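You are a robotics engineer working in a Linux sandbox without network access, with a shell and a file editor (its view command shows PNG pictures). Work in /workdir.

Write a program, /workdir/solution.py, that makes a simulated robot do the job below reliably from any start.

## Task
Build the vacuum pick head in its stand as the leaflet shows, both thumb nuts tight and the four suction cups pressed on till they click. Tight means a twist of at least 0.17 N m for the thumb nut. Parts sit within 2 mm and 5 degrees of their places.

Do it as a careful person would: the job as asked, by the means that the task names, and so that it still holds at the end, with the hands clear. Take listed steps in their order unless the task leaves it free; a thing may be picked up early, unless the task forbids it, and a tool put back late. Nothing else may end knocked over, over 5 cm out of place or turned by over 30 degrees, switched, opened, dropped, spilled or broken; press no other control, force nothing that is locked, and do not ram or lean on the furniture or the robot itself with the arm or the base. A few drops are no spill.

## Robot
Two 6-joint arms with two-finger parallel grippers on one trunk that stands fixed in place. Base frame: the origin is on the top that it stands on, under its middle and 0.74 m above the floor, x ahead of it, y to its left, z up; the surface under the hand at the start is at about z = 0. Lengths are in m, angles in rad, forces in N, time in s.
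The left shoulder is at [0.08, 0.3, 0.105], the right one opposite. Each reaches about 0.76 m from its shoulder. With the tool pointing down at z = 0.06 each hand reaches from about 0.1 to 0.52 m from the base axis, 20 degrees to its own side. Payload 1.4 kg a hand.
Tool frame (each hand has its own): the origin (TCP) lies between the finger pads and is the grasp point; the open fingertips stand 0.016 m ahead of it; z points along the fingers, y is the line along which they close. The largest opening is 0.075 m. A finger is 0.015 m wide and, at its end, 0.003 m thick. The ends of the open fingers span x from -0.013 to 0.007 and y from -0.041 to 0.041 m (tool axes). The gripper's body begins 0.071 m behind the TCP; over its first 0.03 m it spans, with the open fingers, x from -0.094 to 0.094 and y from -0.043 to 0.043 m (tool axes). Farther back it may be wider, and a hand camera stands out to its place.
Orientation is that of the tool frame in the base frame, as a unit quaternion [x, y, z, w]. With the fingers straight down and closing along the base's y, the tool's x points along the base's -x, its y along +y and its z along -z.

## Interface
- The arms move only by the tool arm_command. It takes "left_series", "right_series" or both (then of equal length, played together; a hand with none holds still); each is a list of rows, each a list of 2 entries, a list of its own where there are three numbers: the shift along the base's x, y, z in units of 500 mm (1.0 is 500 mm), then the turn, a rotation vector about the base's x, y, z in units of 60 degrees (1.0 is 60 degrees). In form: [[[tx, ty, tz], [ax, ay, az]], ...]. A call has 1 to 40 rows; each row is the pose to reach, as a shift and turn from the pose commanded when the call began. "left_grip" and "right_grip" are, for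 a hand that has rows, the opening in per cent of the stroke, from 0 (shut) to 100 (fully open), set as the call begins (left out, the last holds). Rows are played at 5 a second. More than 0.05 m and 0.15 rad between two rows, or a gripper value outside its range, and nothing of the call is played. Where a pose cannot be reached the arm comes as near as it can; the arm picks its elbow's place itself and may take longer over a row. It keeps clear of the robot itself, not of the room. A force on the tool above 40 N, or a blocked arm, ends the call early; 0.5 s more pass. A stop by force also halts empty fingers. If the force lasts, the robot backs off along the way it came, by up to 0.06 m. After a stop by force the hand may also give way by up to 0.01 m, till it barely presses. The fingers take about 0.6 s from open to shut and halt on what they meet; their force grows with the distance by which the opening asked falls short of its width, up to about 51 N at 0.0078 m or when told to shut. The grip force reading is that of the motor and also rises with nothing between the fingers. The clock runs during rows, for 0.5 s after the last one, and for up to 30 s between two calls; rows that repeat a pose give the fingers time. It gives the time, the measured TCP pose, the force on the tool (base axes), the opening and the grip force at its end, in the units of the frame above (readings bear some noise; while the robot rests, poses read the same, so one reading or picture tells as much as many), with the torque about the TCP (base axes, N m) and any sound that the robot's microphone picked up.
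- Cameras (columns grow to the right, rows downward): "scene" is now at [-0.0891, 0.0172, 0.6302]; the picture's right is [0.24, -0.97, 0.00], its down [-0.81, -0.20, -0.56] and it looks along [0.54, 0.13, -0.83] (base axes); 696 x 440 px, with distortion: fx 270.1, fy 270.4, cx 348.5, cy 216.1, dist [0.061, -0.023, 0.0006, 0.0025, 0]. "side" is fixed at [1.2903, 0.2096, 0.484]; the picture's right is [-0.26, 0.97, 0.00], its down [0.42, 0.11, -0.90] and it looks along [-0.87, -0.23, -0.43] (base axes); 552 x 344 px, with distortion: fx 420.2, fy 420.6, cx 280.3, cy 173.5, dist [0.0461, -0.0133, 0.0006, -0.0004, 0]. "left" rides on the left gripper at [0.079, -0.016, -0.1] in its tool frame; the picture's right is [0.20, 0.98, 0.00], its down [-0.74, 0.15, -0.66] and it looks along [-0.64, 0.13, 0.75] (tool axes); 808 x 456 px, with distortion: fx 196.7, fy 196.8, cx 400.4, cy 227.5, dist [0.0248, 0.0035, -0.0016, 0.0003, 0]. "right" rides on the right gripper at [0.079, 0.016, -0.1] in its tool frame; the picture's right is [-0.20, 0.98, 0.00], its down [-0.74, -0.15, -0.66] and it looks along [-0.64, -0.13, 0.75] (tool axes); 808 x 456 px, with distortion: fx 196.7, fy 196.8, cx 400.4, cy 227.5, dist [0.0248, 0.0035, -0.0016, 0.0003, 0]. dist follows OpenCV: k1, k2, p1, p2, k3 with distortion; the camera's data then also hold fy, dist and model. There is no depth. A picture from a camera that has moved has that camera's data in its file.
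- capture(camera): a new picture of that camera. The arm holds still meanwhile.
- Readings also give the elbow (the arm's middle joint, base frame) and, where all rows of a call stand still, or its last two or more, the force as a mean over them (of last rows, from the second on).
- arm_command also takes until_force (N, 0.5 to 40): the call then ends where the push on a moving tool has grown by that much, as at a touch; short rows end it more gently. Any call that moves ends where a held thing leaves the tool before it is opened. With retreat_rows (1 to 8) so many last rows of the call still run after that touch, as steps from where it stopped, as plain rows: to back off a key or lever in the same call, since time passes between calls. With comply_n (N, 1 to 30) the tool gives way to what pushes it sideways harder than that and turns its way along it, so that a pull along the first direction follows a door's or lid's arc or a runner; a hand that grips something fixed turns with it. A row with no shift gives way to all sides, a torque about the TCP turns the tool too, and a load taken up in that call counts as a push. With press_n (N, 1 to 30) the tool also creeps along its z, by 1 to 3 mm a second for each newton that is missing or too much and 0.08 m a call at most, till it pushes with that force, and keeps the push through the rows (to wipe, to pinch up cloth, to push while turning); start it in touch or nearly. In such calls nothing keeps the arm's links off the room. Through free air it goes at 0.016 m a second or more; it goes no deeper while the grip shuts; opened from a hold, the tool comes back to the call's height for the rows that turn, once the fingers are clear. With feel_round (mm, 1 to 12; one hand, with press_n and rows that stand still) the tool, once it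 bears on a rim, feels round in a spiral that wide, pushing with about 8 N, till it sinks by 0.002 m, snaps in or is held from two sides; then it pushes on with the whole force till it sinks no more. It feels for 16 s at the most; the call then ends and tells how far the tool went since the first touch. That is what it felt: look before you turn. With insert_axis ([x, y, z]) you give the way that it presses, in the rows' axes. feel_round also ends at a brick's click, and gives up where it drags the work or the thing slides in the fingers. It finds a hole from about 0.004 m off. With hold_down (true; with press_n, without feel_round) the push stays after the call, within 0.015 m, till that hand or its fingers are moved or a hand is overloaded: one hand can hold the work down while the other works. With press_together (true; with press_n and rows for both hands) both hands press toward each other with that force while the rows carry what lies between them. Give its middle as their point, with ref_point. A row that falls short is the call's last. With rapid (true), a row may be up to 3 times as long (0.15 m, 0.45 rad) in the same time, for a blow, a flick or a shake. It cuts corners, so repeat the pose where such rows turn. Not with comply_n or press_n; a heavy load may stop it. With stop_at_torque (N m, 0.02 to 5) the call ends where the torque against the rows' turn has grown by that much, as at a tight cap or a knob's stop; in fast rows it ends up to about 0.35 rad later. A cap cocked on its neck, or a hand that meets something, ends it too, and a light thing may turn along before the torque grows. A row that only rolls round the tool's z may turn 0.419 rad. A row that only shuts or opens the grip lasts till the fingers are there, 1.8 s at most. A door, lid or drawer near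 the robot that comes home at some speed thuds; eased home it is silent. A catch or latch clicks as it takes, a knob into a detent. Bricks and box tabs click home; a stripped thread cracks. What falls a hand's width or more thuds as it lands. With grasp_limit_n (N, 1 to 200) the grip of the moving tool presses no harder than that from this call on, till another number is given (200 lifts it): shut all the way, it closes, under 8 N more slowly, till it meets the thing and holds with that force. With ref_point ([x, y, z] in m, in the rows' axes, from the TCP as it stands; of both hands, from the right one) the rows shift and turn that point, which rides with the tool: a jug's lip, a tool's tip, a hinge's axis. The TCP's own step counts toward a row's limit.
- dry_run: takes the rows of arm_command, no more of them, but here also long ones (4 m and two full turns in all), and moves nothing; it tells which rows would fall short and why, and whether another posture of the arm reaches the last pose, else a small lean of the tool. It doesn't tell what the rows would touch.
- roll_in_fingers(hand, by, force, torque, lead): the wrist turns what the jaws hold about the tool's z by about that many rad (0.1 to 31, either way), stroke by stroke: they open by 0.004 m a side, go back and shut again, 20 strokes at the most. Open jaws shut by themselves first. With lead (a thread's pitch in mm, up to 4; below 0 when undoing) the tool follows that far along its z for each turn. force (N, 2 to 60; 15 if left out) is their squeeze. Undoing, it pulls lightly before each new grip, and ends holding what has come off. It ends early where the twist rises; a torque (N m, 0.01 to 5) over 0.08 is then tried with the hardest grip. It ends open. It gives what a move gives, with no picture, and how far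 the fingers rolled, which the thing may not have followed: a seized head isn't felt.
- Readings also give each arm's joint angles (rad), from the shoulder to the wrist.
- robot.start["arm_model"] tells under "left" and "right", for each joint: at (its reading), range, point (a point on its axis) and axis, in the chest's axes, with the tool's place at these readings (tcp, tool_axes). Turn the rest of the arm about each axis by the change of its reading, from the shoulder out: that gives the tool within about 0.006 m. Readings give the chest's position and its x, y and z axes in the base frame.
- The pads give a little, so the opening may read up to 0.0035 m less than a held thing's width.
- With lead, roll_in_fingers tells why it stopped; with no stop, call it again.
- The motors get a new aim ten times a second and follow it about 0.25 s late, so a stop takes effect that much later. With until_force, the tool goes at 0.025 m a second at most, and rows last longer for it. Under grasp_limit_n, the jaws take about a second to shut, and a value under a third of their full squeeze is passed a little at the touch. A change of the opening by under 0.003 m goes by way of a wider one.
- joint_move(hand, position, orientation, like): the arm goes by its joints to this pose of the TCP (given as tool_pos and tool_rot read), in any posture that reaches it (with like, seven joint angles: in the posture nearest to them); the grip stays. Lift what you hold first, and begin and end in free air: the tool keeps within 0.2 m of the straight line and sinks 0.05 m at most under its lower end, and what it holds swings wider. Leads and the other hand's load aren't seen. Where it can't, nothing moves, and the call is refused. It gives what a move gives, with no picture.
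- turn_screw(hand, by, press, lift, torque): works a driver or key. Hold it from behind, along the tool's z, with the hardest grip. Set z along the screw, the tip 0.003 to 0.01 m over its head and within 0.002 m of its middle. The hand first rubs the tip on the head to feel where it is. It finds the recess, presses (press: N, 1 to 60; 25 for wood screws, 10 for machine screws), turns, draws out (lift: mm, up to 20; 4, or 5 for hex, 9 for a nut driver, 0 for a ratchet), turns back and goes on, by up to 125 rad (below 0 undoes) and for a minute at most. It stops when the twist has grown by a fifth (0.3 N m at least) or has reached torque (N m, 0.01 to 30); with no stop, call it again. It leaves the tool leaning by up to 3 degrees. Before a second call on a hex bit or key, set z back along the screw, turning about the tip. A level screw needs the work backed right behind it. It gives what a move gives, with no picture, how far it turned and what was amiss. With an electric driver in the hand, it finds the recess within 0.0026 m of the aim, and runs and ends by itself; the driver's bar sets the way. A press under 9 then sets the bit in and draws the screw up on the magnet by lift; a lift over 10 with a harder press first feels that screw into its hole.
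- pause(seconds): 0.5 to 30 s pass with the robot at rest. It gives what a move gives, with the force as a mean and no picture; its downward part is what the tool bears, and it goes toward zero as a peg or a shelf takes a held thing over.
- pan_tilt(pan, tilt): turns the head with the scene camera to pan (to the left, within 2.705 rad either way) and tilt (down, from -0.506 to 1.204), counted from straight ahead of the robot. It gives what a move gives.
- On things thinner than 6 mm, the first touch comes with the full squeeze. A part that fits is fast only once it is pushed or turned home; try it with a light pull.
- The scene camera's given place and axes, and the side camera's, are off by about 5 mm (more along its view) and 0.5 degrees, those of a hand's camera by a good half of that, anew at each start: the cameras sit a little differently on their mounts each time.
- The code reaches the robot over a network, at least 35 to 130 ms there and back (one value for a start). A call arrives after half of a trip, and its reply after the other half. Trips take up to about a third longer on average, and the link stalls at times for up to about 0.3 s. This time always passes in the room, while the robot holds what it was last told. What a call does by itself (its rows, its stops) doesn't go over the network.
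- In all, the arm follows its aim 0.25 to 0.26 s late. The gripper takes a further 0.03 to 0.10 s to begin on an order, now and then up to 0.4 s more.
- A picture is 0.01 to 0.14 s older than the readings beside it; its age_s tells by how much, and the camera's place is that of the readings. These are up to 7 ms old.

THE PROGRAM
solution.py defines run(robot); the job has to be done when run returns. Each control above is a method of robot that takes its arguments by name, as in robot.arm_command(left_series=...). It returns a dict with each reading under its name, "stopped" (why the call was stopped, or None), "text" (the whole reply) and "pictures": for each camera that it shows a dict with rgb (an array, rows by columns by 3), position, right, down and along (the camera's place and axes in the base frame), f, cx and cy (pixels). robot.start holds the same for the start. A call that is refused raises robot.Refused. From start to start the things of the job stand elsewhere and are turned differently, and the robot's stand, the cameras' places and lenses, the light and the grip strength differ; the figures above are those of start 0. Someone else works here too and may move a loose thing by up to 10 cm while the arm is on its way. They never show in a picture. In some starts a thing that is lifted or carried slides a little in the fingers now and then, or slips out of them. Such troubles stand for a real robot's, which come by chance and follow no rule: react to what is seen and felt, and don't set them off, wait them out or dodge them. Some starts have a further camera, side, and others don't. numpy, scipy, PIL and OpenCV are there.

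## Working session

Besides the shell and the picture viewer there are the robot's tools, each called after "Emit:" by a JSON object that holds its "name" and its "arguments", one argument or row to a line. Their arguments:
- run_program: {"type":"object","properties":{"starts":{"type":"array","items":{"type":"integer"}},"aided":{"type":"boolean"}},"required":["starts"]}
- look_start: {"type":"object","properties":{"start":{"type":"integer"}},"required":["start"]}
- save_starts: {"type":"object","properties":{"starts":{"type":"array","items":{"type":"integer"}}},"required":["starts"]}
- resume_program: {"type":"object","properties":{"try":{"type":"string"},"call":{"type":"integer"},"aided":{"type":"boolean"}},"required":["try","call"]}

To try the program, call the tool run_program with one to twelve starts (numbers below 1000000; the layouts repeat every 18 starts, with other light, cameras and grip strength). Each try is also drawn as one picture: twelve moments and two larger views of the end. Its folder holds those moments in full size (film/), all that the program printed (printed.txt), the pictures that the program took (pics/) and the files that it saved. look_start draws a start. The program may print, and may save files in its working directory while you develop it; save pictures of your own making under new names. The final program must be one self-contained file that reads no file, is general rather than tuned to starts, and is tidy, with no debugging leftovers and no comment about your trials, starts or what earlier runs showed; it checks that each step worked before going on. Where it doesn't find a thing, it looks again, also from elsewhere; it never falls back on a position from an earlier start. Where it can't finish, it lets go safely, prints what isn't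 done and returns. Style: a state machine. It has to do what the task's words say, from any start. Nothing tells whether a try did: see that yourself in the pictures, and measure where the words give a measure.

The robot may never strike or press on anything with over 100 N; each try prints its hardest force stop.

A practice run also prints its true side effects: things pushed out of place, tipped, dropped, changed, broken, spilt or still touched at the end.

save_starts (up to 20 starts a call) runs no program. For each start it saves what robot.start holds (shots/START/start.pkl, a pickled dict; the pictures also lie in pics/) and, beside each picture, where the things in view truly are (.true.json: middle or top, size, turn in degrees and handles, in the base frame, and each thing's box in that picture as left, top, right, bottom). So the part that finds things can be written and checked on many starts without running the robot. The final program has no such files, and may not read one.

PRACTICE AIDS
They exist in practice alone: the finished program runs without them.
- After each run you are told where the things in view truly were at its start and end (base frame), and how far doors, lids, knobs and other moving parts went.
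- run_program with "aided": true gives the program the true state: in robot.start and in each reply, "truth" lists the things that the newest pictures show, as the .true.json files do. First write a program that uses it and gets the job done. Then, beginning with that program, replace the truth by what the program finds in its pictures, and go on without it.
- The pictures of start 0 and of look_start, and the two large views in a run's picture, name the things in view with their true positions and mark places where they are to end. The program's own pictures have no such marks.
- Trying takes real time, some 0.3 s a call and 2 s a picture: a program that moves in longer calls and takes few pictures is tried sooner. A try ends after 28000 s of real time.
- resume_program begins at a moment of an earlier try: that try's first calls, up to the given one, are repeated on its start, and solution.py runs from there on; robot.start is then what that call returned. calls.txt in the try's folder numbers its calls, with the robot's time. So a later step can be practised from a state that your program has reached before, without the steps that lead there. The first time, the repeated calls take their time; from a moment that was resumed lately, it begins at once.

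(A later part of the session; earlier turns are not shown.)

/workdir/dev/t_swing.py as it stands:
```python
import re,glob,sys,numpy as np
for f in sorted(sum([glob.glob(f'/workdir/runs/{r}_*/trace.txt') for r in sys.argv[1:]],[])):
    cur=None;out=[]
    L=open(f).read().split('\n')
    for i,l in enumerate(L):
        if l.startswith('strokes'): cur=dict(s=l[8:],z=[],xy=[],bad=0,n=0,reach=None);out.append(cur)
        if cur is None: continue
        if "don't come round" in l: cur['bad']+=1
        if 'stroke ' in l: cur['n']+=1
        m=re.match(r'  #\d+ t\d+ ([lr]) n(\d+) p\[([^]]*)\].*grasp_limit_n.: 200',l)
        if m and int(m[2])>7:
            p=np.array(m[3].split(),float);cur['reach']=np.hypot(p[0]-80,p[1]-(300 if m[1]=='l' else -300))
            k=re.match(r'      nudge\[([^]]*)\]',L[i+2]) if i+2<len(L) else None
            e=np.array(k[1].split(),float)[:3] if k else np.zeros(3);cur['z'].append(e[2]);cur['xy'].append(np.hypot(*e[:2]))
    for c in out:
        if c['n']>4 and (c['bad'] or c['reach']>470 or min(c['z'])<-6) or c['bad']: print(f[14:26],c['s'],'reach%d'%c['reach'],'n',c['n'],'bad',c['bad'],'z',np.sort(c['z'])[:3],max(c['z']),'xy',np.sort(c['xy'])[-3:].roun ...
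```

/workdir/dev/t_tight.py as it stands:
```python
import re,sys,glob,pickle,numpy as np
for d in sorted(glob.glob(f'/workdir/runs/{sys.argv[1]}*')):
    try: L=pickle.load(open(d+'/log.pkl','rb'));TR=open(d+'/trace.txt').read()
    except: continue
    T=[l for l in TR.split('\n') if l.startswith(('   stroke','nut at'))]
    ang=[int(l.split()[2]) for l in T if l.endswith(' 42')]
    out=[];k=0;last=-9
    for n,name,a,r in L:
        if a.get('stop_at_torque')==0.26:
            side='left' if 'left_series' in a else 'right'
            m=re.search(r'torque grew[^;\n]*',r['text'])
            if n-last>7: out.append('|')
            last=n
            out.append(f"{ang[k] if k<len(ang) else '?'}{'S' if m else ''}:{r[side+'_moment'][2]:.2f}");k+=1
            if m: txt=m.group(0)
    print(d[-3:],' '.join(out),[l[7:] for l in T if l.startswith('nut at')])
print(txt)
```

Emit:
{"name": "run_program", "arguments": {
  "starts": [280,298,316,281,286,270,271,269,273,274,275,277],
  "aided": true
}}

```text
start 280: the program ran to its end; ended at 1806 s after 777 calls; force stops 0; side effects: none; picture: runs/034_start280/film.png
truly, at the start (base frame, m): vacuum bar middle [0.751, -0.025, 0.045], turned -169.0 degrees; keeper plate middle [0.744, 0.188, 0.018], turned -141.0 degrees; cup stem middle [0.255, -0.124, 0.036], turned 153.0 degrees; cup stem middle [0.211, -0.101, 0.036], turned 153.0 degrees; cup stem middle [0.166, -0.079, 0.036], turned 153.0 degrees; cup stem middle [0.121, -0.056, 0.036], turned 153.0 degrees; suction cup middle [0.303, 0.042, 0.021], turned -173.0 degrees; suction cup middle [0.253, 0.036, 0.021], turned -173.0 degrees; suction cup middle [0.203, 0.03, 0.021], turned -173.0 degrees; suction cup middle [0.154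, 0.024, 0.021], turned -173.0 degrees; thumb nut middle [0.37, 0.207, 0.008], turned -115.0 degrees; thumb nut middle [0.255, 0.097, 0.008], turned -127.0 degrees; leaflet middle [0.604, -0.319, 0.133], turned -175.0 degrees; stem block middle [0.188, -0.09, 0.01], turned 153.0 degrees; peg board middle [0.228, 0.033, 0.008], turned -173.0 degrees; plate rest middle [0.744, 0.188, 0.007], turned -141.0 degrees
truly, at the end (base frame, m): vacuum bar middle [0.52, 0.055, 0.056], turned 180.0 degrees; keeper plate middle [0.519, 0.056, 0.075], turned 180.0 degrees; cup stem middle [0.567, 0.055, 0.082], turned -139.0 degrees; cup stem middle [0.535, 0.055, 0.083], turned -134.0 degrees; cup stem middle [0.504, 0.055, 0.083], turned -131.0 degrees; cup stem middle [0.472, 0.055, 0.083], turned -157.0 degrees; suction cup middle [0.472, 0.055, 0.114], turned -158.0 degrees; suction cup middle [0.504, 0.055, 0.114], turned -150.0 degrees; suction cup middle [0.536, 0.055, 0.114], turned -140.0 degrees; suction cup middle [0.567, 0.055, 0.114], turned -149.0 degrees; thumb nut middle [0.608, 0.055, 0.087], turned 158.0 degrees; thumb nut middle [0.432, 0.055, 0.087], turned -33.0 degrees; stem block middle [0.188, -0.09, 0.01], turned 153.0 degrees; peg board middle [0.228, 0.034, 0.008], turned -173.0 degrees; leaflet middle [0.604, -0.319, 0.133], turned -175.0 degrees
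release: the stem isn't where it was thought to be
=== END None #777 t1806 real3794

start 298: the program ran to its end; ended at 2073 s after 926 calls; force stops 0; side effects: none; picture: runs/034_start298/film.png
truly, at the start (base frame, m): vacuum bar middle [0.751, -0.025, 0.045], turned -169.0 degrees; keeper plate middle [0.744, 0.188, 0.018], turned -141.0 degrees; cup stem middle [0.255, -0.124, 0.036], turned 153.0 degrees; cup stem middle [0.211, -0.101, 0.036], turned 153.0 degrees; cup stem middle [0.166, -0.079, 0.036], turned 153.0 degrees; cup stem middle [0.121, -0.056, 0.036], turned 153.0 degrees; suction cup middle [0.303, 0.042, 0.021], turned -173.0 degrees; suction cup middle [0.253, 0.036, 0.021], turned -173.0 degrees; suction cup middle [0.203, 0.03, 0.021], turned -173.0 degrees; suction cup middle [0.154, 0.024, 0.021], turned -173.0 degrees; thumb nut middle [0.37, 0.207, 0.008], turned -115.0 degrees; thumb nut middle [0.255, 0.097, 0.008], turned -127.0 degrees; leaflet middle [0.604, -0.319, 0.133], turned -175.0 degrees; stem block middle [0.188, -0.09, 0.01], turned 153.0 degrees; peg board middle [0.228, 0.033, 0.008], turned -173.0 degrees; plate rest middle [0.744, 0.188, 0.007], turned -141.0 degrees
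truly, at the end (base frame, m): vacuum bar middle [0.52, 0.055, 0.056], turned 180.0 degrees; keeper plate middle [0.52, 0.056, 0.075], turned 180.0 degrees; cup stem middle [0.567, 0.055, 0.082], turned -127.0 degrees; cup stem middle [0.536, 0.055, 0.083], turned -146.0 degrees; cup stem middle [0.504, 0.055, 0.083], turned -131.0 degrees; cup stem middle [0.472, 0.055, 0.083], turned -154.0 degrees; suction cup middle [0.472, 0.055, 0.114], turned -157.0 degrees; suction cup middle [0.504, 0.055, 0.114], turned -149.0 degrees; suction cup middle [0.536, 0.055, 0.114], turned -139.0 degrees; suction cup middle [0.567, 0.055, 0.114], turned -109.0 degrees; thumb nut middle [0.608, 0.055, 0.087], turned 161.0 degrees; thumb nut middle [0.432, 0.055, 0.087], turned -53.0 degrees; stem block middle [0.187, -0.089, 0.01], turned 153.0 degrees; peg board middle [0.226, 0.036, 0.008], turned -173.0 degrees; leaflet middle [0.604, -0.319, 0.133], turned -175.0 degrees
=== END None #926 t2073 real4493

start 316: the program ran to its end; ended at 303 s after 186 calls; force stops 0; side effects: none; picture: runs/034_start316/film.png
truly, at the start (base frame, m): vacuum bar middle [0.751, -0.025, 0.045], turned -169.0 degrees; keeper plate middle [0.744, 0.188, 0.018], turned -141.0 degrees; cup stem middle [0.255, -0.124, 0.036], turned 153.0 degrees; cup stem middle [0.211, -0.101, 0.036], turned 153.0 degrees; cup stem middle [0.166, -0.079, 0.036], turned 153.0 degrees; cup stem middle [0.121, -0.056, 0.036], turned 153.0 degrees; suction cup middle [0.303, 0.042, 0.021], turned -173.0 degrees; suction cup middle [0.253, 0.036, 0.021], turned -173.0 degrees; suction cup middle [0.203, 0.03, 0.021], turned -173.0 degrees; suction cup middle [0.154, 0.024, 0.021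], turned -173.0 degrees; thumb nut middle [0.37, 0.207, 0.008], turned -115.0 degrees; thumb nut middle [0.255, 0.097, 0.008], turned -127.0 degrees; leaflet middle [0.604, -0.319, 0.133], turned -175.0 degrees; stem block middle [0.188, -0.09, 0.01], turned 153.0 degrees; peg board middle [0.228, 0.033, 0.008], turned -173.0 degrees; plate rest middle [0.744, 0.188, 0.007], turned -141.0 degrees
truly, at the end (base frame, m): vacuum bar middle [0.52, 0.055, 0.056], turned -180.0 degrees; keeper plate middle [0.744, 0.188, 0.018], turned -141.0 degrees; cup stem middle [0.568, 0.055, 0.083], turned -129.0 degrees; cup stem middle [0.536, 0.055, 0.083], turned -134.0 degrees; cup stem middle [0.505, 0.055, 0.083], turned -132.0 degrees; cup stem middle [0.473, 0.055, 0.083], turned -158.0 degrees; suction cup middle [0.303, 0.042, 0.021], turned -173.0 degrees; suction cup middle [0.253, 0.036, 0.021], turned -173.0 degrees; suction cup middle [0.203, 0.03, 0.021], turned -173.0 degrees; suction cup middle [0.154, 0.024, 0.021], turned -173.0 degrees; thumb nut middle [0.37, 0.207, 0.008], turned -115.0 degrees; thumb nut middle [0.255, 0.097, 0.008], turned -127.0 degrees; stem block middle [0.188, -0.089, 0.01], turned 153.0 degrees; peg board middle [0.228, 0.033, 0.008], turned -173.0 degrees; leaflet middle [0.604, -0.319, 0.133], turned -175.0 degrees
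choose: no hand can carry the plate
choose: no hand can carry the plate
choose: no hand can carry the plate
choose: no hand can carry the plate
choose: no hand can carry the plate
choose: no hand can carry the plate
choose: no hand can carry the plate
choose: no hand can carry the plate
choose: no hand can carry the plate
choose: no hand can carry the plate
Not done: 1 plate to fit, 2 nut to fit, 4 cup to fit, 2 nut to tighten
=== END None #186 t276 real668

start 281: the program ran to its end; ended at 1437 s after 668 calls; force stops 0; side effects: none; picture: runs/034_start281/film.png
truly, at the start (base frame, m): vacuum bar middle [0.739, 0.022, 0.045], turned 144.0 degrees; keeper plate middle [0.694, 0.201, 0.018], turned 148.0 degrees; cup stem middle [0.209, -0.094, 0.036], turned 174.0 degrees; cup stem middle [0.16, -0.089, 0.036], turned 174.0 degrees; cup stem middle [0.11, -0.084, 0.036], turned 174.0 degrees; cup stem middle [0.06, -0.079, 0.036], turned 174.0 degrees; suction cup middle [0.333, -0.004, 0.021], turned 156.0 degrees; suction cup middle [0.288, 0.017, 0.021], turned 156.0 degrees; suction cup middle [0.242, 0.037, 0.021], turned 156.0 degrees; suction cup middle [0.197, 0.058, 0.021], turned 156.0 degrees; thumb nut middle [0.223, 0.239, 0.008], turned -129.0 degrees; thumb nut middle [0.11, 0.071, 0.008], turned -122.0 degrees; leaflet middle [0.528, -0.225, 0.133], turned -177.0 degrees; peg board middle [0.265, 0.027, 0.008], turned 156.0 degrees; plate rest middle [0.694, 0.201, 0.007], turned 148.0 degrees; stem block middle [0.135, -0.086, 0.01], turned 174.0 degrees
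truly, at the end (base frame, m): vacuum bar middle [0.47, 0.105, 0.056], turned 180.0 degrees; keeper plate middle [0.471, 0.106, 0.075], turned 180.0 degrees; cup stem middle [0.518, 0.105, 0.082], turned -130.0 degrees; cup stem middle [0.486, 0.105, 0.083], turned -124.0 degrees; cup stem middle [0.455, 0.105, 0.083], turned -120.0 degrees; cup stem middle [0.423, 0.105, 0.083], turned -94.0 degrees; suction cup middle [0.518, 0.105, 0.114], turned 171.0 degrees; suction cup middle [0.486, 0.105, 0.114], turned 171.0 degrees; suction cup middle [0.455, 0.105, 0.114], turned 175.0 degrees; suction cup middle [0.423, 0.105, 0.114], turned -162.0 degrees; thumb nut middle [0.558, 0.105, 0.087], turned -102.0 degrees; thumb nut middle [0.382, 0.105, 0.087], turned -64.0 degrees; stem block middle [0.134, -0.086, 0.01], turned 174.0 degrees; leaflet middle [0.528, -0.225, 0.133], turned -177.0 degrees; peg board middle [0.264, 0.027, 0.008], turned 156.0 degrees
=== END None #668 t1437 real2867

start 286: the program ran to its end; ended at 1399 s after 636 calls; force stops 0; side effects: none; picture: runs/034_start286/film.png
truly, at the start (base frame, m): vacuum bar middle [0.776, 0.012, 0.045], turned 176.0 degrees; keeper plate middle [0.639, 0.191, 0.018], turned 153.0 degrees; cup stem middle [0.344, -0.021, 0.036], turned -161.0 degrees; cup stem middle [0.296, -0.037, 0.036], turned -161.0 degrees; cup stem middle [0.249, -0.053, 0.036], turned -161.0 degrees; cup stem middle [0.202, -0.07, 0.036], turned -161.0 degrees; suction cup middle [0.274, 0.082, 0.021], turned -174.0 degrees; suction cup middle [0.225, 0.077, 0.021], turned -174.0 degrees; suction cup middle [0.175, 0.072, 0.021], turned -174.0 degrees; suction cup middle [0.125, 0.066, 0.021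], turned -174.0 degrees; thumb nut middle [0.295, 0.232, 0.008], turned -66.0 degrees; thumb nut middle [0.237, 0.158, 0.008], turned -89.0 degrees; plate rest middle [0.639, 0.191, 0.007], turned 153.0 degrees; leaflet middle [0.581, -0.233, 0.133], turned 179.0 degrees; stem block middle [0.273, -0.045, 0.01], turned -161.0 degrees; peg board middle [0.2, 0.074, 0.008], turned -174.0 degrees
truly, at the end (base frame, m): vacuum bar middle [0.47, 0.105, 0.056], turned 180.0 degrees; keeper plate middle [0.471, 0.104, 0.075], turned 180.0 degrees; cup stem middle [0.423, 0.105, 0.082], turned -131.0 degrees; cup stem middle [0.454, 0.105, 0.082], turned -133.0 degrees; cup stem middle [0.486, 0.105, 0.082], turned -124.0 degrees; cup stem middle [0.518, 0.105, 0.083], turned -116.0 degrees; suction cup middle [0.423, 0.105, 0.114], turned -147.0 degrees; suction cup middle [0.454, 0.105, 0.114], turned -137.0 degrees; suction cup middle [0.486, 0.105, 0.114], turned -155.0 degrees; suction cup middle [0.518, 0.105, 0.114], turned -151.0 degrees; thumb nut middle [0.382, 0.105, 0.087], turned -83.0 degrees; thumb nut middle [0.558, 0.105, 0.087], turned -141.0 degrees; stem block middle [0.273, -0.046, 0.01], turned -161.0 degrees; leaflet middle [0.581, -0.233, 0.133], turned 179.0 degrees; peg board middle [0.2, 0.076, 0.008], turned -174.0 degrees
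=== END None #636 t1399 real2394

start 270: the program ran to its end; ended at 1652 s after 725 calls; force stops 0; side effects: none; picture: runs/034_start270/film.png
truly, at the start (base frame, m): vacuum bar middle [0.77, 0.018, 0.045], turned -180.0 degrees; keeper plate middle [0.71, 0.205, 0.018], turned -144.0 degrees; cup stem middle [0.291, -0.096, 0.036], turned -160.0 degrees; cup stem middle [0.244, -0.113, 0.036], turned -160.0 degrees; cup stem middle [0.197, -0.13, 0.036], turned -160.0 degrees; cup stem middle [0.15, -0.147, 0.036], turned -160.0 degrees; suction cup middle [0.274, 0.011, 0.021], turned -167.0 degrees; suction cup middle [0.226, -0.001, 0.021], turned -167.0 degrees; suction cup middle [0.177, -0.012, 0.021], turned -167.0 degrees; suction cup middle [0.128, -0.023, 0.021], turned -167.0 degrees; thumb nut middle [0.312, 0.145, 0.008], turned -114.0 degrees; thumb nut middle [0.208, 0.099, 0.008], turned -52.0 degrees; stem block middle [0.221, -0.121, 0.01], turned -160.0 degrees; leaflet middle [0.595, -0.322, 0.133], turned 180.0 degrees; peg board middle [0.201, -0.006, 0.008], turned -167.0 degrees; plate rest middle [0.71, 0.205, 0.007], turned -144.0 degrees
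truly, at the end (base frame, m): vacuum bar middle [0.52, 0.055, 0.056], turned 180.0 degrees; keeper plate middle [0.52, 0.056, 0.075], turned 180.0 degrees; cup stem middle [0.472, 0.055, 0.083], turned -121.0 degrees; cup stem middle [0.504, 0.056, 0.083], turned -124.0 degrees; cup stem middle [0.536, 0.055, 0.083], turned -115.0 degrees; cup stem middle [0.567, 0.055, 0.082], turned -98.0 degrees; suction cup middle [0.472, 0.055, 0.114], turned -144.0 degrees; suction cup middle [0.504, 0.056, 0.114], turned -134.0 degrees; suction cup middle [0.536, 0.055, 0.114], turned -125.0 degrees; suction cup middle [0.567, 0.055, 0.114], turned -104.0 degrees; thumb nut middle [0.608, 0.055, 0.087], turned 171.0 degrees; thumb nut middle [0.432, 0.055, 0.087], turned 17.0 degrees; stem block middle [0.22, -0.12, 0.01], turned -161.0 degrees; peg board middle [0.198, -0.005, 0.008], turned -167.0 degrees; leaflet middle [0.595, -0.322, 0.133], turned 180.0 degrees
=== END None #725 t1652 real3405

start 271: the simulator could not run this start; take another

start 269: the program ran to its end; ended at 1336 s after 662 calls; force stops 0; side effects: none; picture: runs/034_start269/film.png
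truly, at the start (base frame, m): vacuum bar middle [0.738, 0.375, 0.045], turned -111.0 degrees; keeper plate middle [0.429, 0.504, 0.018], turned -111.0 degrees; cup stem middle [0.365, 0.064, 0.036], turned -116.0 degrees; cup stem middle [0.344, 0.019, 0.036], turned -116.0 degrees; cup stem middle [0.322, -0.026, 0.036], turned -116.0 degrees; cup stem middle [0.3, -0.07, 0.036], turned -116.0 degrees; suction cup middle [0.283, 0.091, 0.021], turned -132.0 degrees; suction cup middle [0.249, 0.054, 0.021], turned -132.0 degrees; suction cup middle [0.216, 0.017, 0.021], turned -132.0 degrees; suction cup middle [0.183, -0.02, 0.021], turned -132.0 degrees; thumb nut middle [0.2, 0.107, 0.008], turned -85.0 degrees; thumb nut middle [0.172, 0.197, 0.008], turned -36.0 degrees; plate rest middle [0.429, 0.504, 0.007], turned -111.0 degrees; stem block middle [0.333, -0.003, 0.01], turned -116.0 degrees; peg board middle [0.233, 0.035, 0.008], turned -132.0 degrees; leaflet middle [0.578, -0.074, 0.133], turned -119.0 degrees
truly, at the end (base frame, m): vacuum bar middle [0.4, 0.265, 0.056], turned -135.0 degrees; keeper plate middle [0.4, 0.266, 0.075], turned -135.0 degrees; cup stem middle [0.366, 0.232, 0.083], turned -34.0 degrees; cup stem middle [0.389, 0.254, 0.083], turned -32.0 degrees; cup stem middle [0.411, 0.277, 0.083], turned -38.0 degrees; cup stem middle [0.434, 0.299, 0.083], turned -58.0 degrees; suction cup middle [0.366, 0.232, 0.114], turned -51.0 degrees; suction cup middle [0.389, 0.254, 0.114], turned -36.0 degrees; suction cup middle [0.411, 0.277, 0.114], turned -33.0 degrees; suction cup middle [0.434, 0.299, 0.114], turned -60.0 degrees; thumb nut middle [0.337, 0.203, 0.088], turned 105.0 degrees; thumb nut middle [0.462, 0.327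, 0.087], turned -110.0 degrees; stem block middle [0.333, -0.003, 0.01], turned -116.0 degrees; peg board middle [0.233, 0.036, 0.008], turned -132.0 degrees; leaflet middle [0.578, -0.074, 0.133], turned -119.0 degrees
=== END None #662 t1336 real2619

start 273: the program ran to its end; ended at 1140 s after 547 calls; force stops 0; side effects: none; picture: runs/034_start273/film.png
truly, at the start (base frame, m): vacuum bar middle [0.654, 0.398, 0.045], turned -149.0 degrees; keeper plate middle [0.521, 0.525, 0.018], turned -113.0 degrees; cup stem middle [0.388, 0.082, 0.036], turned -118.0 degrees; cup stem middle [0.365, 0.038, 0.036], turned -118.0 degrees; cup stem middle [0.341, -0.006, 0.036], turned -118.0 degrees; cup stem middle [0.318, -0.051, 0.036], turned -118.0 degrees; suction cup middle [0.27, 0.085, 0.021], turned -141.0 degrees; suction cup middle [0.231, 0.053, 0.021], turned -141.0 degrees; suction cup middle [0.193, 0.021, 0.021], turned -141.0 degrees; suction cup middle [0.154, -0.01, 0.021], turned -141.0 degrees; thumb nut middle [0.13, 0.152, 0.008], turned -64.0 degrees; thumb nut middle [0.048, 0.134, 0.008], turned -30.0 degrees; plate rest middle [0.521, 0.525, 0.007], turned -113.0 degrees; bar rest middle [0.654, 0.398, 0.017], turned -149.0 degrees; stem block middle [0.353, 0.016, 0.01], turned -118.0 degrees; leaflet middle [0.639, 0.064, 0.133], turned -135.0 degrees
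truly, at the end (base frame, m): vacuum bar middle [0.4, 0.265, 0.056], turned -135.0 degrees; keeper plate middle [0.399, 0.266, 0.075], turned -135.0 degrees; cup stem middle [0.366, 0.232, 0.083], turned -48.0 degrees; cup stem middle [0.388, 0.254, 0.083], turned -36.0 degrees; cup stem middle [0.411, 0.277, 0.083], turned -34.0 degrees; cup stem middle [0.434, 0.299, 0.082], turned -63.0 degrees; suction cup middle [0.366, 0.232, 0.114], turned -58.0 degrees; suction cup middle [0.388, 0.254, 0.114], turned -43.0 degrees; suction cup middle [0.411, 0.277, 0.114], turned -39.0 degrees; suction cup middle [0.434, 0.299, 0.114], turned -67.0 degrees; thumb nut middle [0.462, 0.327, 0.087], turned -115.0 degrees; thumb nut middle [0.337, 0.203, 0.087], turned 64.0 degrees; peg board middle [0.212, 0.038, 0.008], turned -140.0 degrees; stem block middle [0.353, 0.016, 0.01], turned -118.0 degrees
=== END None #547 t1140 real2241

start 274: the program ran to its end; ended at 1145 s after 523 calls; force stops 0; side effects: none; picture: runs/034_start274/film.png
truly, at the start (base frame, m): vacuum bar middle [0.629, 0.34, 0.045], turned -159.0 degrees; keeper plate middle [0.496, 0.544, 0.018], turned -156.0 degrees; cup stem middle [0.379, 0.061, 0.036], turned -140.0 degrees; cup stem middle [0.341, 0.029, 0.036], turned -140.0 degrees; cup stem middle [0.303, -0.004, 0.036], turned -140.0 degrees; cup stem middle [0.264, -0.036, 0.036], turned -140.0 degrees; suction cup middle [0.278, 0.124, 0.021], turned -124.0 degrees; suction cup middle [0.25, 0.082, 0.021], turned -124.0 degrees; suction cup middle [0.223, 0.041, 0.021], turned -124.0 degrees; suction cup middle [0.195, -0.001, 0.021], turned -124.0 degrees; thumb nut middle [0.217, 0.183, 0.008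], turned -81.0 degrees; thumb nut middle [0.048, 0.138, 0.008], turned -29.0 degrees; bar rest middle [0.629, 0.34, 0.017], turned -159.0 degrees; plate rest middle [0.496, 0.544, 0.007], turned -156.0 degrees; peg board middle [0.237, 0.062, 0.008], turned -124.0 degrees; stem block middle [0.322, 0.013, 0.01], turned -140.0 degrees
truly, at the end (base frame, m): vacuum bar middle [0.399, 0.265, 0.056], turned -135.0 degrees; keeper plate middle [0.399, 0.266, 0.075], turned -135.0 degrees; cup stem middle [0.365, 0.231, 0.083], turned -106.0 degrees; cup stem middle [0.388, 0.254, 0.083], turned -55.0 degrees; cup stem middle [0.41, 0.276, 0.083], turned -63.0 degrees; cup stem middle [0.433, 0.299, 0.082], turned -92.0 degrees; suction cup middle [0.365, 0.231, 0.114], turned -58.0 degrees; suction cup middle [0.388, 0.254, 0.114], turned -43.0 degrees; suction cup middle [0.41, 0.276, 0.114], turned -30.0 degrees; suction cup middle [0.433, 0.299, 0.114], turned -58.0 degrees; thumb nut middle [0.462, 0.327, 0.087], turned -145.0 degrees; thumb nut middle [0.337, 0.203, 0.087], turned 6.0 degrees; stem block middle [0.323, 0.012, 0.01], turned -140.0 degrees; peg board middle [0.237, 0.063, 0.008], turned -124.0 degrees
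=== END None #523 t1145 real2278

start 275: the program ran to its end; ended at 1148 s after 547 calls; force stops 0; side effects: none; picture: runs/034_start275/film.png
truly, at the start (base frame, m): vacuum bar middle [0.67, 0.365, 0.045], turned -158.0 degrees; keeper plate middle [0.51, 0.501, 0.018], turned -118.0 degrees; cup stem middle [0.394, 0.047, 0.036], turned -146.0 degrees; cup stem middle [0.353, 0.019, 0.036], turned -146.0 degrees; cup stem middle [0.311, -0.009, 0.036], turned -146.0 degrees; cup stem middle [0.27, -0.037, 0.036], turned -146.0 degrees; suction cup middle [0.279, 0.111, 0.021], turned -142.0 degrees; suction cup middle [0.239, 0.08, 0.021], turned -142.0 degrees; suction cup middle [0.2, 0.049, 0.021], turned -142.0 degrees; suction cup middle [0.161, 0.018, 0.021], turned -142.0 degrees; thumb nut middle [0.174, 0.108, 0.008], turned -33.0 degrees; thumb nut middle [0.083, 0.059, 0.008], turned -43.0 degrees; plate rest middle [0.51, 0.501, 0.007], turned -118.0 degrees; bar rest middle [0.67, 0.365, 0.017], turned -158.0 degrees; peg board middle [0.22, 0.065, 0.008], turned -142.0 degrees; stem block middle [0.332, 0.005, 0.01], turned -146.0 degrees
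truly, at the end (base frame, m): vacuum bar middle [0.4, 0.265, 0.056], turned -135.0 degrees; keeper plate middle [0.399, 0.265, 0.075], turned -135.0 degrees; cup stem middle [0.366, 0.232, 0.083], turned -83.0 degrees; cup stem middle [0.388, 0.254, 0.083], turned -91.0 degrees; cup stem middle [0.411, 0.277, 0.083], turned -69.0 degrees; cup stem middle [0.433, 0.299, 0.082], turned -78.0 degrees; suction cup middle [0.366, 0.232, 0.114], turned -74.0 degrees; suction cup middle [0.388, 0.254, 0.114], turned -59.0 degrees; suction cup middle [0.411, 0.277, 0.114], turned -55.0 degrees; suction cup middle [0.433, 0.299, 0.114], turned -70.0 degrees; thumb nut middle [0.462, 0.327, 0.087], turned -28.0 degrees; thumb nut middle [0.337, 0.203, 0.087], turned 75.0 degrees; stem block middle [0.332, 0.005, 0.01], turned -146.0 degrees; peg board middle [0.221, 0.066, 0.008], turned -142.0 degrees
bring: stopped in row 9 (left hand): the held thing left the tool; the commanded pose is now the measured one
=== END None #547 t1148 real2169

start 277: the program ran to its end; ended at 1329 s after 599 calls; force stops 0; side effects: none; picture: runs/034_start277/film.png
truly, at the start (base frame, m): vacuum bar middle [0.623, 0.506, 0.045], turned -111.0 degrees; keeper plate middle [0.513, 0.629, 0.018], turned -154.0 degrees; cup stem middle [0.269, 0.042, 0.036], turned -151.0 degrees; cup stem middle [0.225, 0.018, 0.036], turned -151.0 degrees; cup stem middle [0.181, -0.006, 0.036], turned -151.0 degrees; cup stem middle [0.137, -0.03, 0.036], turned -151.0 degrees; suction cup middle [0.19, 0.16, 0.021], turned -138.0 degrees; suction cup middle [0.153, 0.126, 0.021], turned -138.0 degrees; suction cup middle [0.116, 0.093, 0.021], turned -138.0 degrees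; suction cup middle [0.079, 0.059, 0.021], turned -138.0 degrees; thumb nut middle [0.094, 0.189, 0.008], turned -72.0 degrees; thumb nut middle [-0.013, 0.222, 0.008], turned -52.0 degrees; leaflet middle [0.453, 0.014, 0.133], turned -135.0 degrees; stem block middle [0.203, 0.006, 0.01], turned -151.0 degrees; bar rest middle [0.623, 0.506, 0.017], turned -111.0 degrees; peg board middle [0.135, 0.109, 0.008], turned -138.0 degrees
truly, at the end (base frame, m): vacuum bar middle [0.329, 0.336, 0.056], turned -135.0 degrees; keeper plate middle [0.329, 0.337, 0.075], turned -135.0 degrees; cup stem middle [0.295, 0.303, 0.083], turned -71.0 degrees; cup stem middle [0.318, 0.325, 0.083], turned -67.0 degrees; cup stem middle [0.34, 0.347, 0.083], turned -55.0 degrees; cup stem middle [0.363, 0.37, 0.082], turned -62.0 degrees; suction cup middle [0.295, 0.303, 0.114], turned -90.0 degrees; suction cup middle [0.318, 0.325, 0.114], turned 29.0 degrees; suction cup middle [0.34, 0.348, 0.114], turned -54.0 degrees; suction cup middle [0.363, 0.37, 0.114], turned 24.0 degrees; thumb nut middle [0.267, 0.274, 0.087], turned -128.0 degrees; thumb nut middle [0.391, 0.398, 0.087], turned -156.0 degrees; stem block middle [0.203, 0.006, 0.01], turned -151.0 degrees; leaflet middle [0.453, 0.014, 0.133], turned -135.0 degrees; peg board middle [0.134, 0.11, 0.008], turned -138.0 degrees
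take: the plate isn't where it was thought to be
=== END None #599 t1329 real2637
```

```bash
cd /workdir/dev; python3 t_tight.py 034 | cut -c1-200; python3 t_swing.py 034; sed -n '60,180p' p_grasp.py
```

```text
269 | 60:0.08 60:0.10 60:0.13 60:0.09 45S:-0.07 1S:-0.07 | 60:0.11 59:0.18 59:0.20 59:0.28 46S:-0.10 3S:-0.07 ['0.8', '-0.18', '1.18']
270 | 40:0.15 40:0.12 40:0.13 40:0.11 40:0.13 39:0.14 40:0.11 36S:0.04 6S:0.04 | 59:0.19 59:0.29 29S:-0.21 16S:-0.08 3S:-0.08 ['0.76', '-0.19', '0.24']
273 | 60:0.10 60:0.09 60:0.16 11S:-0.08 24S:0.01 1S:-0.10 | 59:0.22 59:0.23 58S:0.06 1S:-0.07 ['0.68', '-0.03', '0.8']
274 | 60:0.07 60:0.11 59:0.30 19S:-0.06 1S:-0.06 | 58:0.24 58:0.30 5S:-0.04 5S:-0.03 ['0.73', '0.15', '0.35']
275 | 60:0.11 60:0.12 60:0.15 58:0.24 7S:-0.05 2S:-0.17 | 53S:-0.03 3S:-0.14 ['0.63', '-0.14', '0.45']
277 | 60:0.10 60:0.10 60:0.10 60:0.09 36S:-0.02 1S:-0.08 | 59:0.17 59:0.29 45S:-0.17 22S:-0.21 2S:-0.08 ['0.75', '-0.07', '0.61']
280 | 40:0.10 39:0.15 40:0.12 40:0.09 40:0.17 40:0.12 40:0.13 39:0.31 1S:-0.09 1S:-0.14 | 59:0.20 59:0.28 4S:-0.09 2S:-0.12 ['0.81', '0.15', '0.51']
281 | 60:0.15 60:0.11 60:0.11 48S:-0.01 10S:-0.07 11S:0.03 12S:-0.05 | 59:0.24 27S:-0.20 18S:-0.03 2S:-0.22 ['0.66', '-0.11', '0.21']
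286 | 60:0.13 59:0.14 54S:-0.20 1S:-0.09 | 16S:-0.17 8S:-0.06 ['0.66', '0.17', '0.51']
298 | 25:0.13 25:0.14 24:0.14 25:0.15 25:0.15 25:0.10 25:0.13 25:0.08 25:0.14 25:0.16 22S:0.01 2S:-0.06 | 59:0.15 59:0.24 59:0.27 4S:-0.19 6S:-0.03 ['0.73', '0.07', '0.18']
316  []
torque grew by the amount asked
034_start270 left 45 -18 -58 -23 0.034 reach570 n 58 bad 0 z [-3.5 -3.3 -3.3] 5.6 xy [1.7 1.8 2.8]
034_start280 left 50 -19 -59 -24 0.034 reach581 n 59 bad 0 z [-4.8 -4.6 -4. ] 6.6 xy [2.2 2.2 2.4]
034_start281 left 35 23 -67 -17 0.034 reach510 n 29 bad 0 z [-5.  -4.4 -3.4] 3.8 xy [2.2 2.2 3.1]
034_start286 left 35 24 -66 -16 0.034 reach510 n 27 bad 0 z [-4.8 -4.7 -4.4] 3.4 xy [2.2 2.2 2.2]
034_start298 left 45 -20 -45 -25 0.034 reach582 n 91 bad 0 z [-3.5 -3.2 -2.9] 7.9 xy [2.4 2.4 3. ]
    if kind == "bar":       # place along it, depth, roll and cost
        ways = [(x, depth, 0, (x / (34 + depth)) ** 6 + (6 - depth) / 6) for x in (0, 15, 25, 32, 40, 48) for depth in (6, 3, 1)]
        ways += [(x, 7, 31, 2.5) for x in (20, 30)]
    else:
        ways = [(x, 1, 0, (x / 55) ** 4) for x in (0, 20, 32, 44, 55, 66, 82, 92)] + [(x, 4, 15, 2) for x in (0, 25, 50)]
    grasps = [side_pinch(kind, x, depth, pitch, yaw, roll * DEG, cost=cost) for along, depth, lean, cost in ways
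              for x, roll, yaw, pitch in product({along, -along}, {lean, -lean}, (0, np.pi), PITCHES)]
    return sorted(grasps, key=lambda grasp: grasp.cost)


def strain_of(q):
    """A cost for a posture near the joints' limits, a straight elbow or a bent wrist."""
    return 0.03 / min((q - LOW).min(), (HIGH - q).min()) + 0.4 / (q[2] - 0.24) ** 2 + 0.1 * abs(q[5]) + 0.2 * abs(q[4] - np.pi / 2)


def headings_at(hand, point, step):
    out = point - base_of(hand.side)
    return np.arctan2(out[1], out[0]) + np.arange(-120, 121, step) * DEG


class Station:
    """A place where a hand takes or leaves a part, with the poses that the part may have there."""

    def __init__(self, hand, part, poses, taking):
        self.hand, self.part, self.poses, self.taking = hand, part, poses, taking
        self.room, self.lift = Room(hand, but=[part], parked=True), (LIFT if taking else HOVER)[part.kind]

    def options(self, grasp):
        """The postures in reach with this grasp, the most comfortable first."""
        options = []
        for part_pose, heading in product(self.poses, [None] if grasp.yaw is not None else headings_at(self.hand, self.poses[0][:3, 3], 10)):
            tool = grasp.tool(part_pose, heading)
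            low = self.hand.joints_to(tool, 0.04)
            high = None if low is None else self.hand.joints_to(grasp.above(tool, self.lift, self.taking), 0.04)
            if high is not None:
                options.append((max(strain_of(low), strain_of(high)) + self.hand.distrust(high), part_pose, heading, tool, low, high))
        return sorted(options, key=lambda option: option[0])

    def best(self, grasp, limit=np.inf):
        """The cost, part pose and heading of the best way to be here with this grasp."""
        best, opening = (np.inf, None, None), grasp.width + SPARE_OPENING
        for cost, part_pose, heading, tool, low, high in self.options(grasp):
            if cost + 0.3 > min(best[0], limit):
                break
            gaps = self.part.shape.gaps(moved_balls(inverse(part_pose) @ tool, gripper_balls(self.hand.side, grasp.width + 0.004)))
            body = gaps[2 * len(FINGER_BALLS):].min()
            if body < 0.0005 or gaps.min() < -0.001:
                continue
            cost, risk = cost + 2 * np.exp(-body / 0.012), self.room.risk(low, opening)
            if cost + risk < best[0]:
                best = min(best, (cost + max(risk, self.room.risk(high, opening)), part_pose, heading), key=lambda b: b[0])
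        return best


class Carry:
    """The best hand and grasp for taking a part, from where it is or from another pose, to one of some poses."""

    def __init__(self, world, part, goals, start=None, limit=np.inf):
        self.part, self.cost = part, limit
        for hand in world.hands.values():
            source = Station(hand, part, [part.pose() if start is None else start], True)
            target = Station(hand, part, goals, False)
            for grasp in grasps_for(part.kind):
                if grasp.cost + 2 * LEAST_COST > self.cost:
                    break
                taking, _, heading = source.best(grasp, self.cost - grasp.cost - LEAST_COST)
                cost = grasp.cost + taking
                cost += target.best(grasp, self.cost - cost)[0] if cost + LEAST_COST < self.cost else np.inf
                if cost < self.cost:
                    self.cost, self.hand, self.grasp, self.heading = cost, hand, grasp, heading

    def tool(self, height=0.0):
        """The tool's pose for taking the part, or so high over it."""
        return self.grasp.above(self.grasp.tool(self.part.pose(), self.heading), height, True)


class Shift(Carry):
    """The best way to make a long part easy to carry: to turn it on its rest by one end and to draw it nearer."""

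    def __init__(self, world, part, goals, limit):
        self.part, self.cost, self.heading, rest = part, limit, None, part.parent.pose()
        near = -np.sign(part.pose()[:3, 0] @ part.pose()[:3, 3])
        places, depth = ((60, 78, 92), 3) if part.kind == "bar" else ((55, 92), 1)
        for turn in np.array([0, -10, 10, -20, 20]) * DEG:
            turned = pose(rot_z(turn)) @ part.local
            drawn = turned @ place(near * SLIDE, 0)
            after = Carry(world, part, goals, rest @ drawn, self.cost).cost + SHIFT_COST + abs(turn)
            for hand in world.hands.values() if after < self.cost else ():
                first, *later = (Station(hand, part, [T], True) for T in (part.pose(), rest @ turned, rest @ drawn))
                for x, yaw, pitch in product(near * np.array(places), (0, np.pi), PITCHES):
                    pinch = side_pinch(part.kind, x, depth, pitch, yaw)
                    cost = after + 0.2 * sum(station.best(pinch)[0] for station in later)
                    for skew in np.sign(turn) * np.array([0, 12, 24, 36]) * DEG if cost < self.cost else ():
                        grasp = side_pinch(part.kind, x, depth, pitch, yaw, skew=skew)
                        total = cost + abs(skew) + 0.4 * first.best(grasp)[0]
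                        if total < self.cost:
                            self.cost, self.hand, self.grasp, self.pinch = total, hand, grasp, pinch
                            self.turned, self.drawn = turned, drawn


def free_spots(world, part):
    """Some poses on the open table for a part that can stand there."""
    spots = np.mgrid[0.16:0.4:0.04, -0.16:0.3:0.04, :1, :1].reshape(4, -1).T
    spots = spots[Room(world.hands["left"], but=[part]).gaps_to_things(spots + (0, 0, 0.05, 0)) > 0.045]
    spots = sorted(spots[:, :2], key=lambda spot: norm(spot - (0.24, 0.5 * part.pose()[1, 3])))
    return [flat_pose(x, y, 0) for x, y in spots[:24:3] if part.kind in STANDING]


class Relay(Carry):
    """The best way to set a part down on a free spot of the table, from where it is easy to carry on."""

    def __init__(self, world, part, goals, limit):
        self.part, self.cost = part, limit
        for stop in free_spots(world, part):
            after = Carry(world, part, goals, stop, self.cost - RELAY_COST).cost + RELAY_COST
            first = Carry(world, part, [stop], limit=self.cost - after + 2 * LEAST_COST)
            if first.cost + after - 2 * LEAST_COST < self.cost - 0.01:
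                self.cost, self.stop = first.cost + after - 2 * LEAST_COST, stop
                self.hand, self.grasp, self.heading = first.hand, first.grasp, first.heading
```

```bash
cd /workdir/dev; cat lib.py; ls ../runs/034_start316 | grep ck | tail -25 | tr '\n' ' '; grep -n "plate rest\|^carry" ../runs/034_start316/trace.txt | head -20; grep -h "^carry plate" ../runs/0[23]*_start{208,226,244,262,280,298,190,10}/trace.txt; tail -3 ../runs/034_start316/trace.txt
```

```text
import sys,os,glob,pickle,json,time
sys.path.insert(0,'/workdir/dev')
from util import load_pic,montage,crop
PARTS=[l.strip() for l in open('/workdir/dev/parts.txt') if l.strip()]
for _p in PARTS:
    exec(compile(open(f'/workdir/dev/{_p}.py').read(),f'/workdir/dev/{_p}.py','exec'))
np.set_printoptions(precision=4,suppress=True,linewidth=200)
def truth(s):
    T={}
    for f in glob.glob(f'/workdir/shots/{s}/pics/*.true.json'):
        for t in json.load(open(f))['things']: T[(t['name'],tuple(t['centre']))]=t
    return list(T.values())
def start(s): return pickle.load(open(f'/workdir/shots/{s}/start.pkl','rb'))
def load_ck(run,n):
    import ckpt;ckpt.G.update(globals());ckpt.G['_robot']=None
    return ckpt.load(glob.glob(f'/workdir/runs/{run}*/ck{n:04d}.pkl')[0])
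ck0083.pkl ck0089.pkl ck0093.pkl ck0097.pkl ck0111.pkl ck0116.pkl ck0123.pkl ck0127.pkl ck0131.pkl ck0140.pkl ck0145.pkl ck0153.pkl ck0157.pkl ck0161.pkl ck0170.pkl ck0175.pkl ck0178.pkl ck0179.pkl ck0180.pkl ck0181.pkl ck0182.pkl ck0183.pkl ck0184.pkl ck0185.pkl ck0186.pkl 9:  plate rest 1.74 [0.73  0.174] 39
16:carry bar right 7.77 [-40.   0.   5.] 62 2.6 True Carry 7.8
22:carry bar right 8.4 [-40.   0.   5.] 62 2.6 True Carry 8.4
96:carry stem left 2.73 [ 0.  0. 15.] 45 0.9 True Carry 2.7
103:carry stem left 2.89 [ 0.  0. 15.] 45 0.9 True Carry 2.9
181:carry stem left 2.6 [ 0.  0. 15.] 45 0.9 True Carry 2.6
258:carry stem left 2.42 [ 0.  0. 15.] 45 0.9 True Carry 2.4
324:carry stem left 2.21 [ 0.  0. 15.] 35 0.7 True Carry 2.2
394:  plate rest 1.74 [0.739 0.165] 38
402:  plate rest 1.74 [0.739 0.165] 38
410:  plate rest 1.74 [0.739 0.165] 38
418:  plate rest 1.74 [0.739 0.165] 38
426:  plate rest 1.75 [0.739 0.165] 38
434:  plate rest 1.75 [0.739 0.165] 38
442:  plate rest 1.74 [0.739 0.165] 38
450:  plate rest 1.74 [0.739 0.165] 38
458:  plate rest 1.74 [0.739 0.165] 38
carry plate left 11.77 [-55.   0.   3.] 53 1.7 False Shift inf
carry plate left 5.9 [-20.   0.   3.] 56 1.2 True Carry 5.9
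carry plate left 11.6 [-55.   0.   3.] 53 1.7 False Shift inf
carry plate left 5.53 [-32.   0.   3.] 53 1.4 True Carry 5.5
carry plate left 11.81 [-55.   0.   3.] 53 1.7 False Shift inf
carry plate left 5.68 [-32.   0.   3.] 56 1.5 True Carry 5.7
carry plate left 11.81 [-55.   0.   3.] 53 1.7 False Shift inf
carry plate left 5.88 [-32.   0.   3.] 53 1.4 True Carry 5.9
carry plate left 11.71 [-55.   0.   3.] 53 1.7 False Shift inf
carry plate left 5.86 [-32.   0.   3.] 53 1.4 True Carry 5.9
carry plate left 11.73 [-55.   0.   3.] 53 1.7 False Shift inf
carry plate left 5.91 [-32.   0.   3.] 53 1.4 True Carry 5.9
=== END None #186 t276 real668
  left foot [-3.5 1.6 2.3 2.7 -13.8 -0.5] off [25.1 13.0 5.8 -68.1 -0.4 -19.6] lag [-2 -2 1 0 -1 0 1 1 1 -0 -1 -1]
  right foot [3.1 -2.5 -3.5 -3.6 -1.5 -0.4] off [-19.1 -8.3 9.1 25.4 5.8 26.3] lag [5 0 0 0 3 6 -3 -0 1 -0 -0 -3]grep: ../runs/0[23]*_start190/trace.txt: No such file or directory
```

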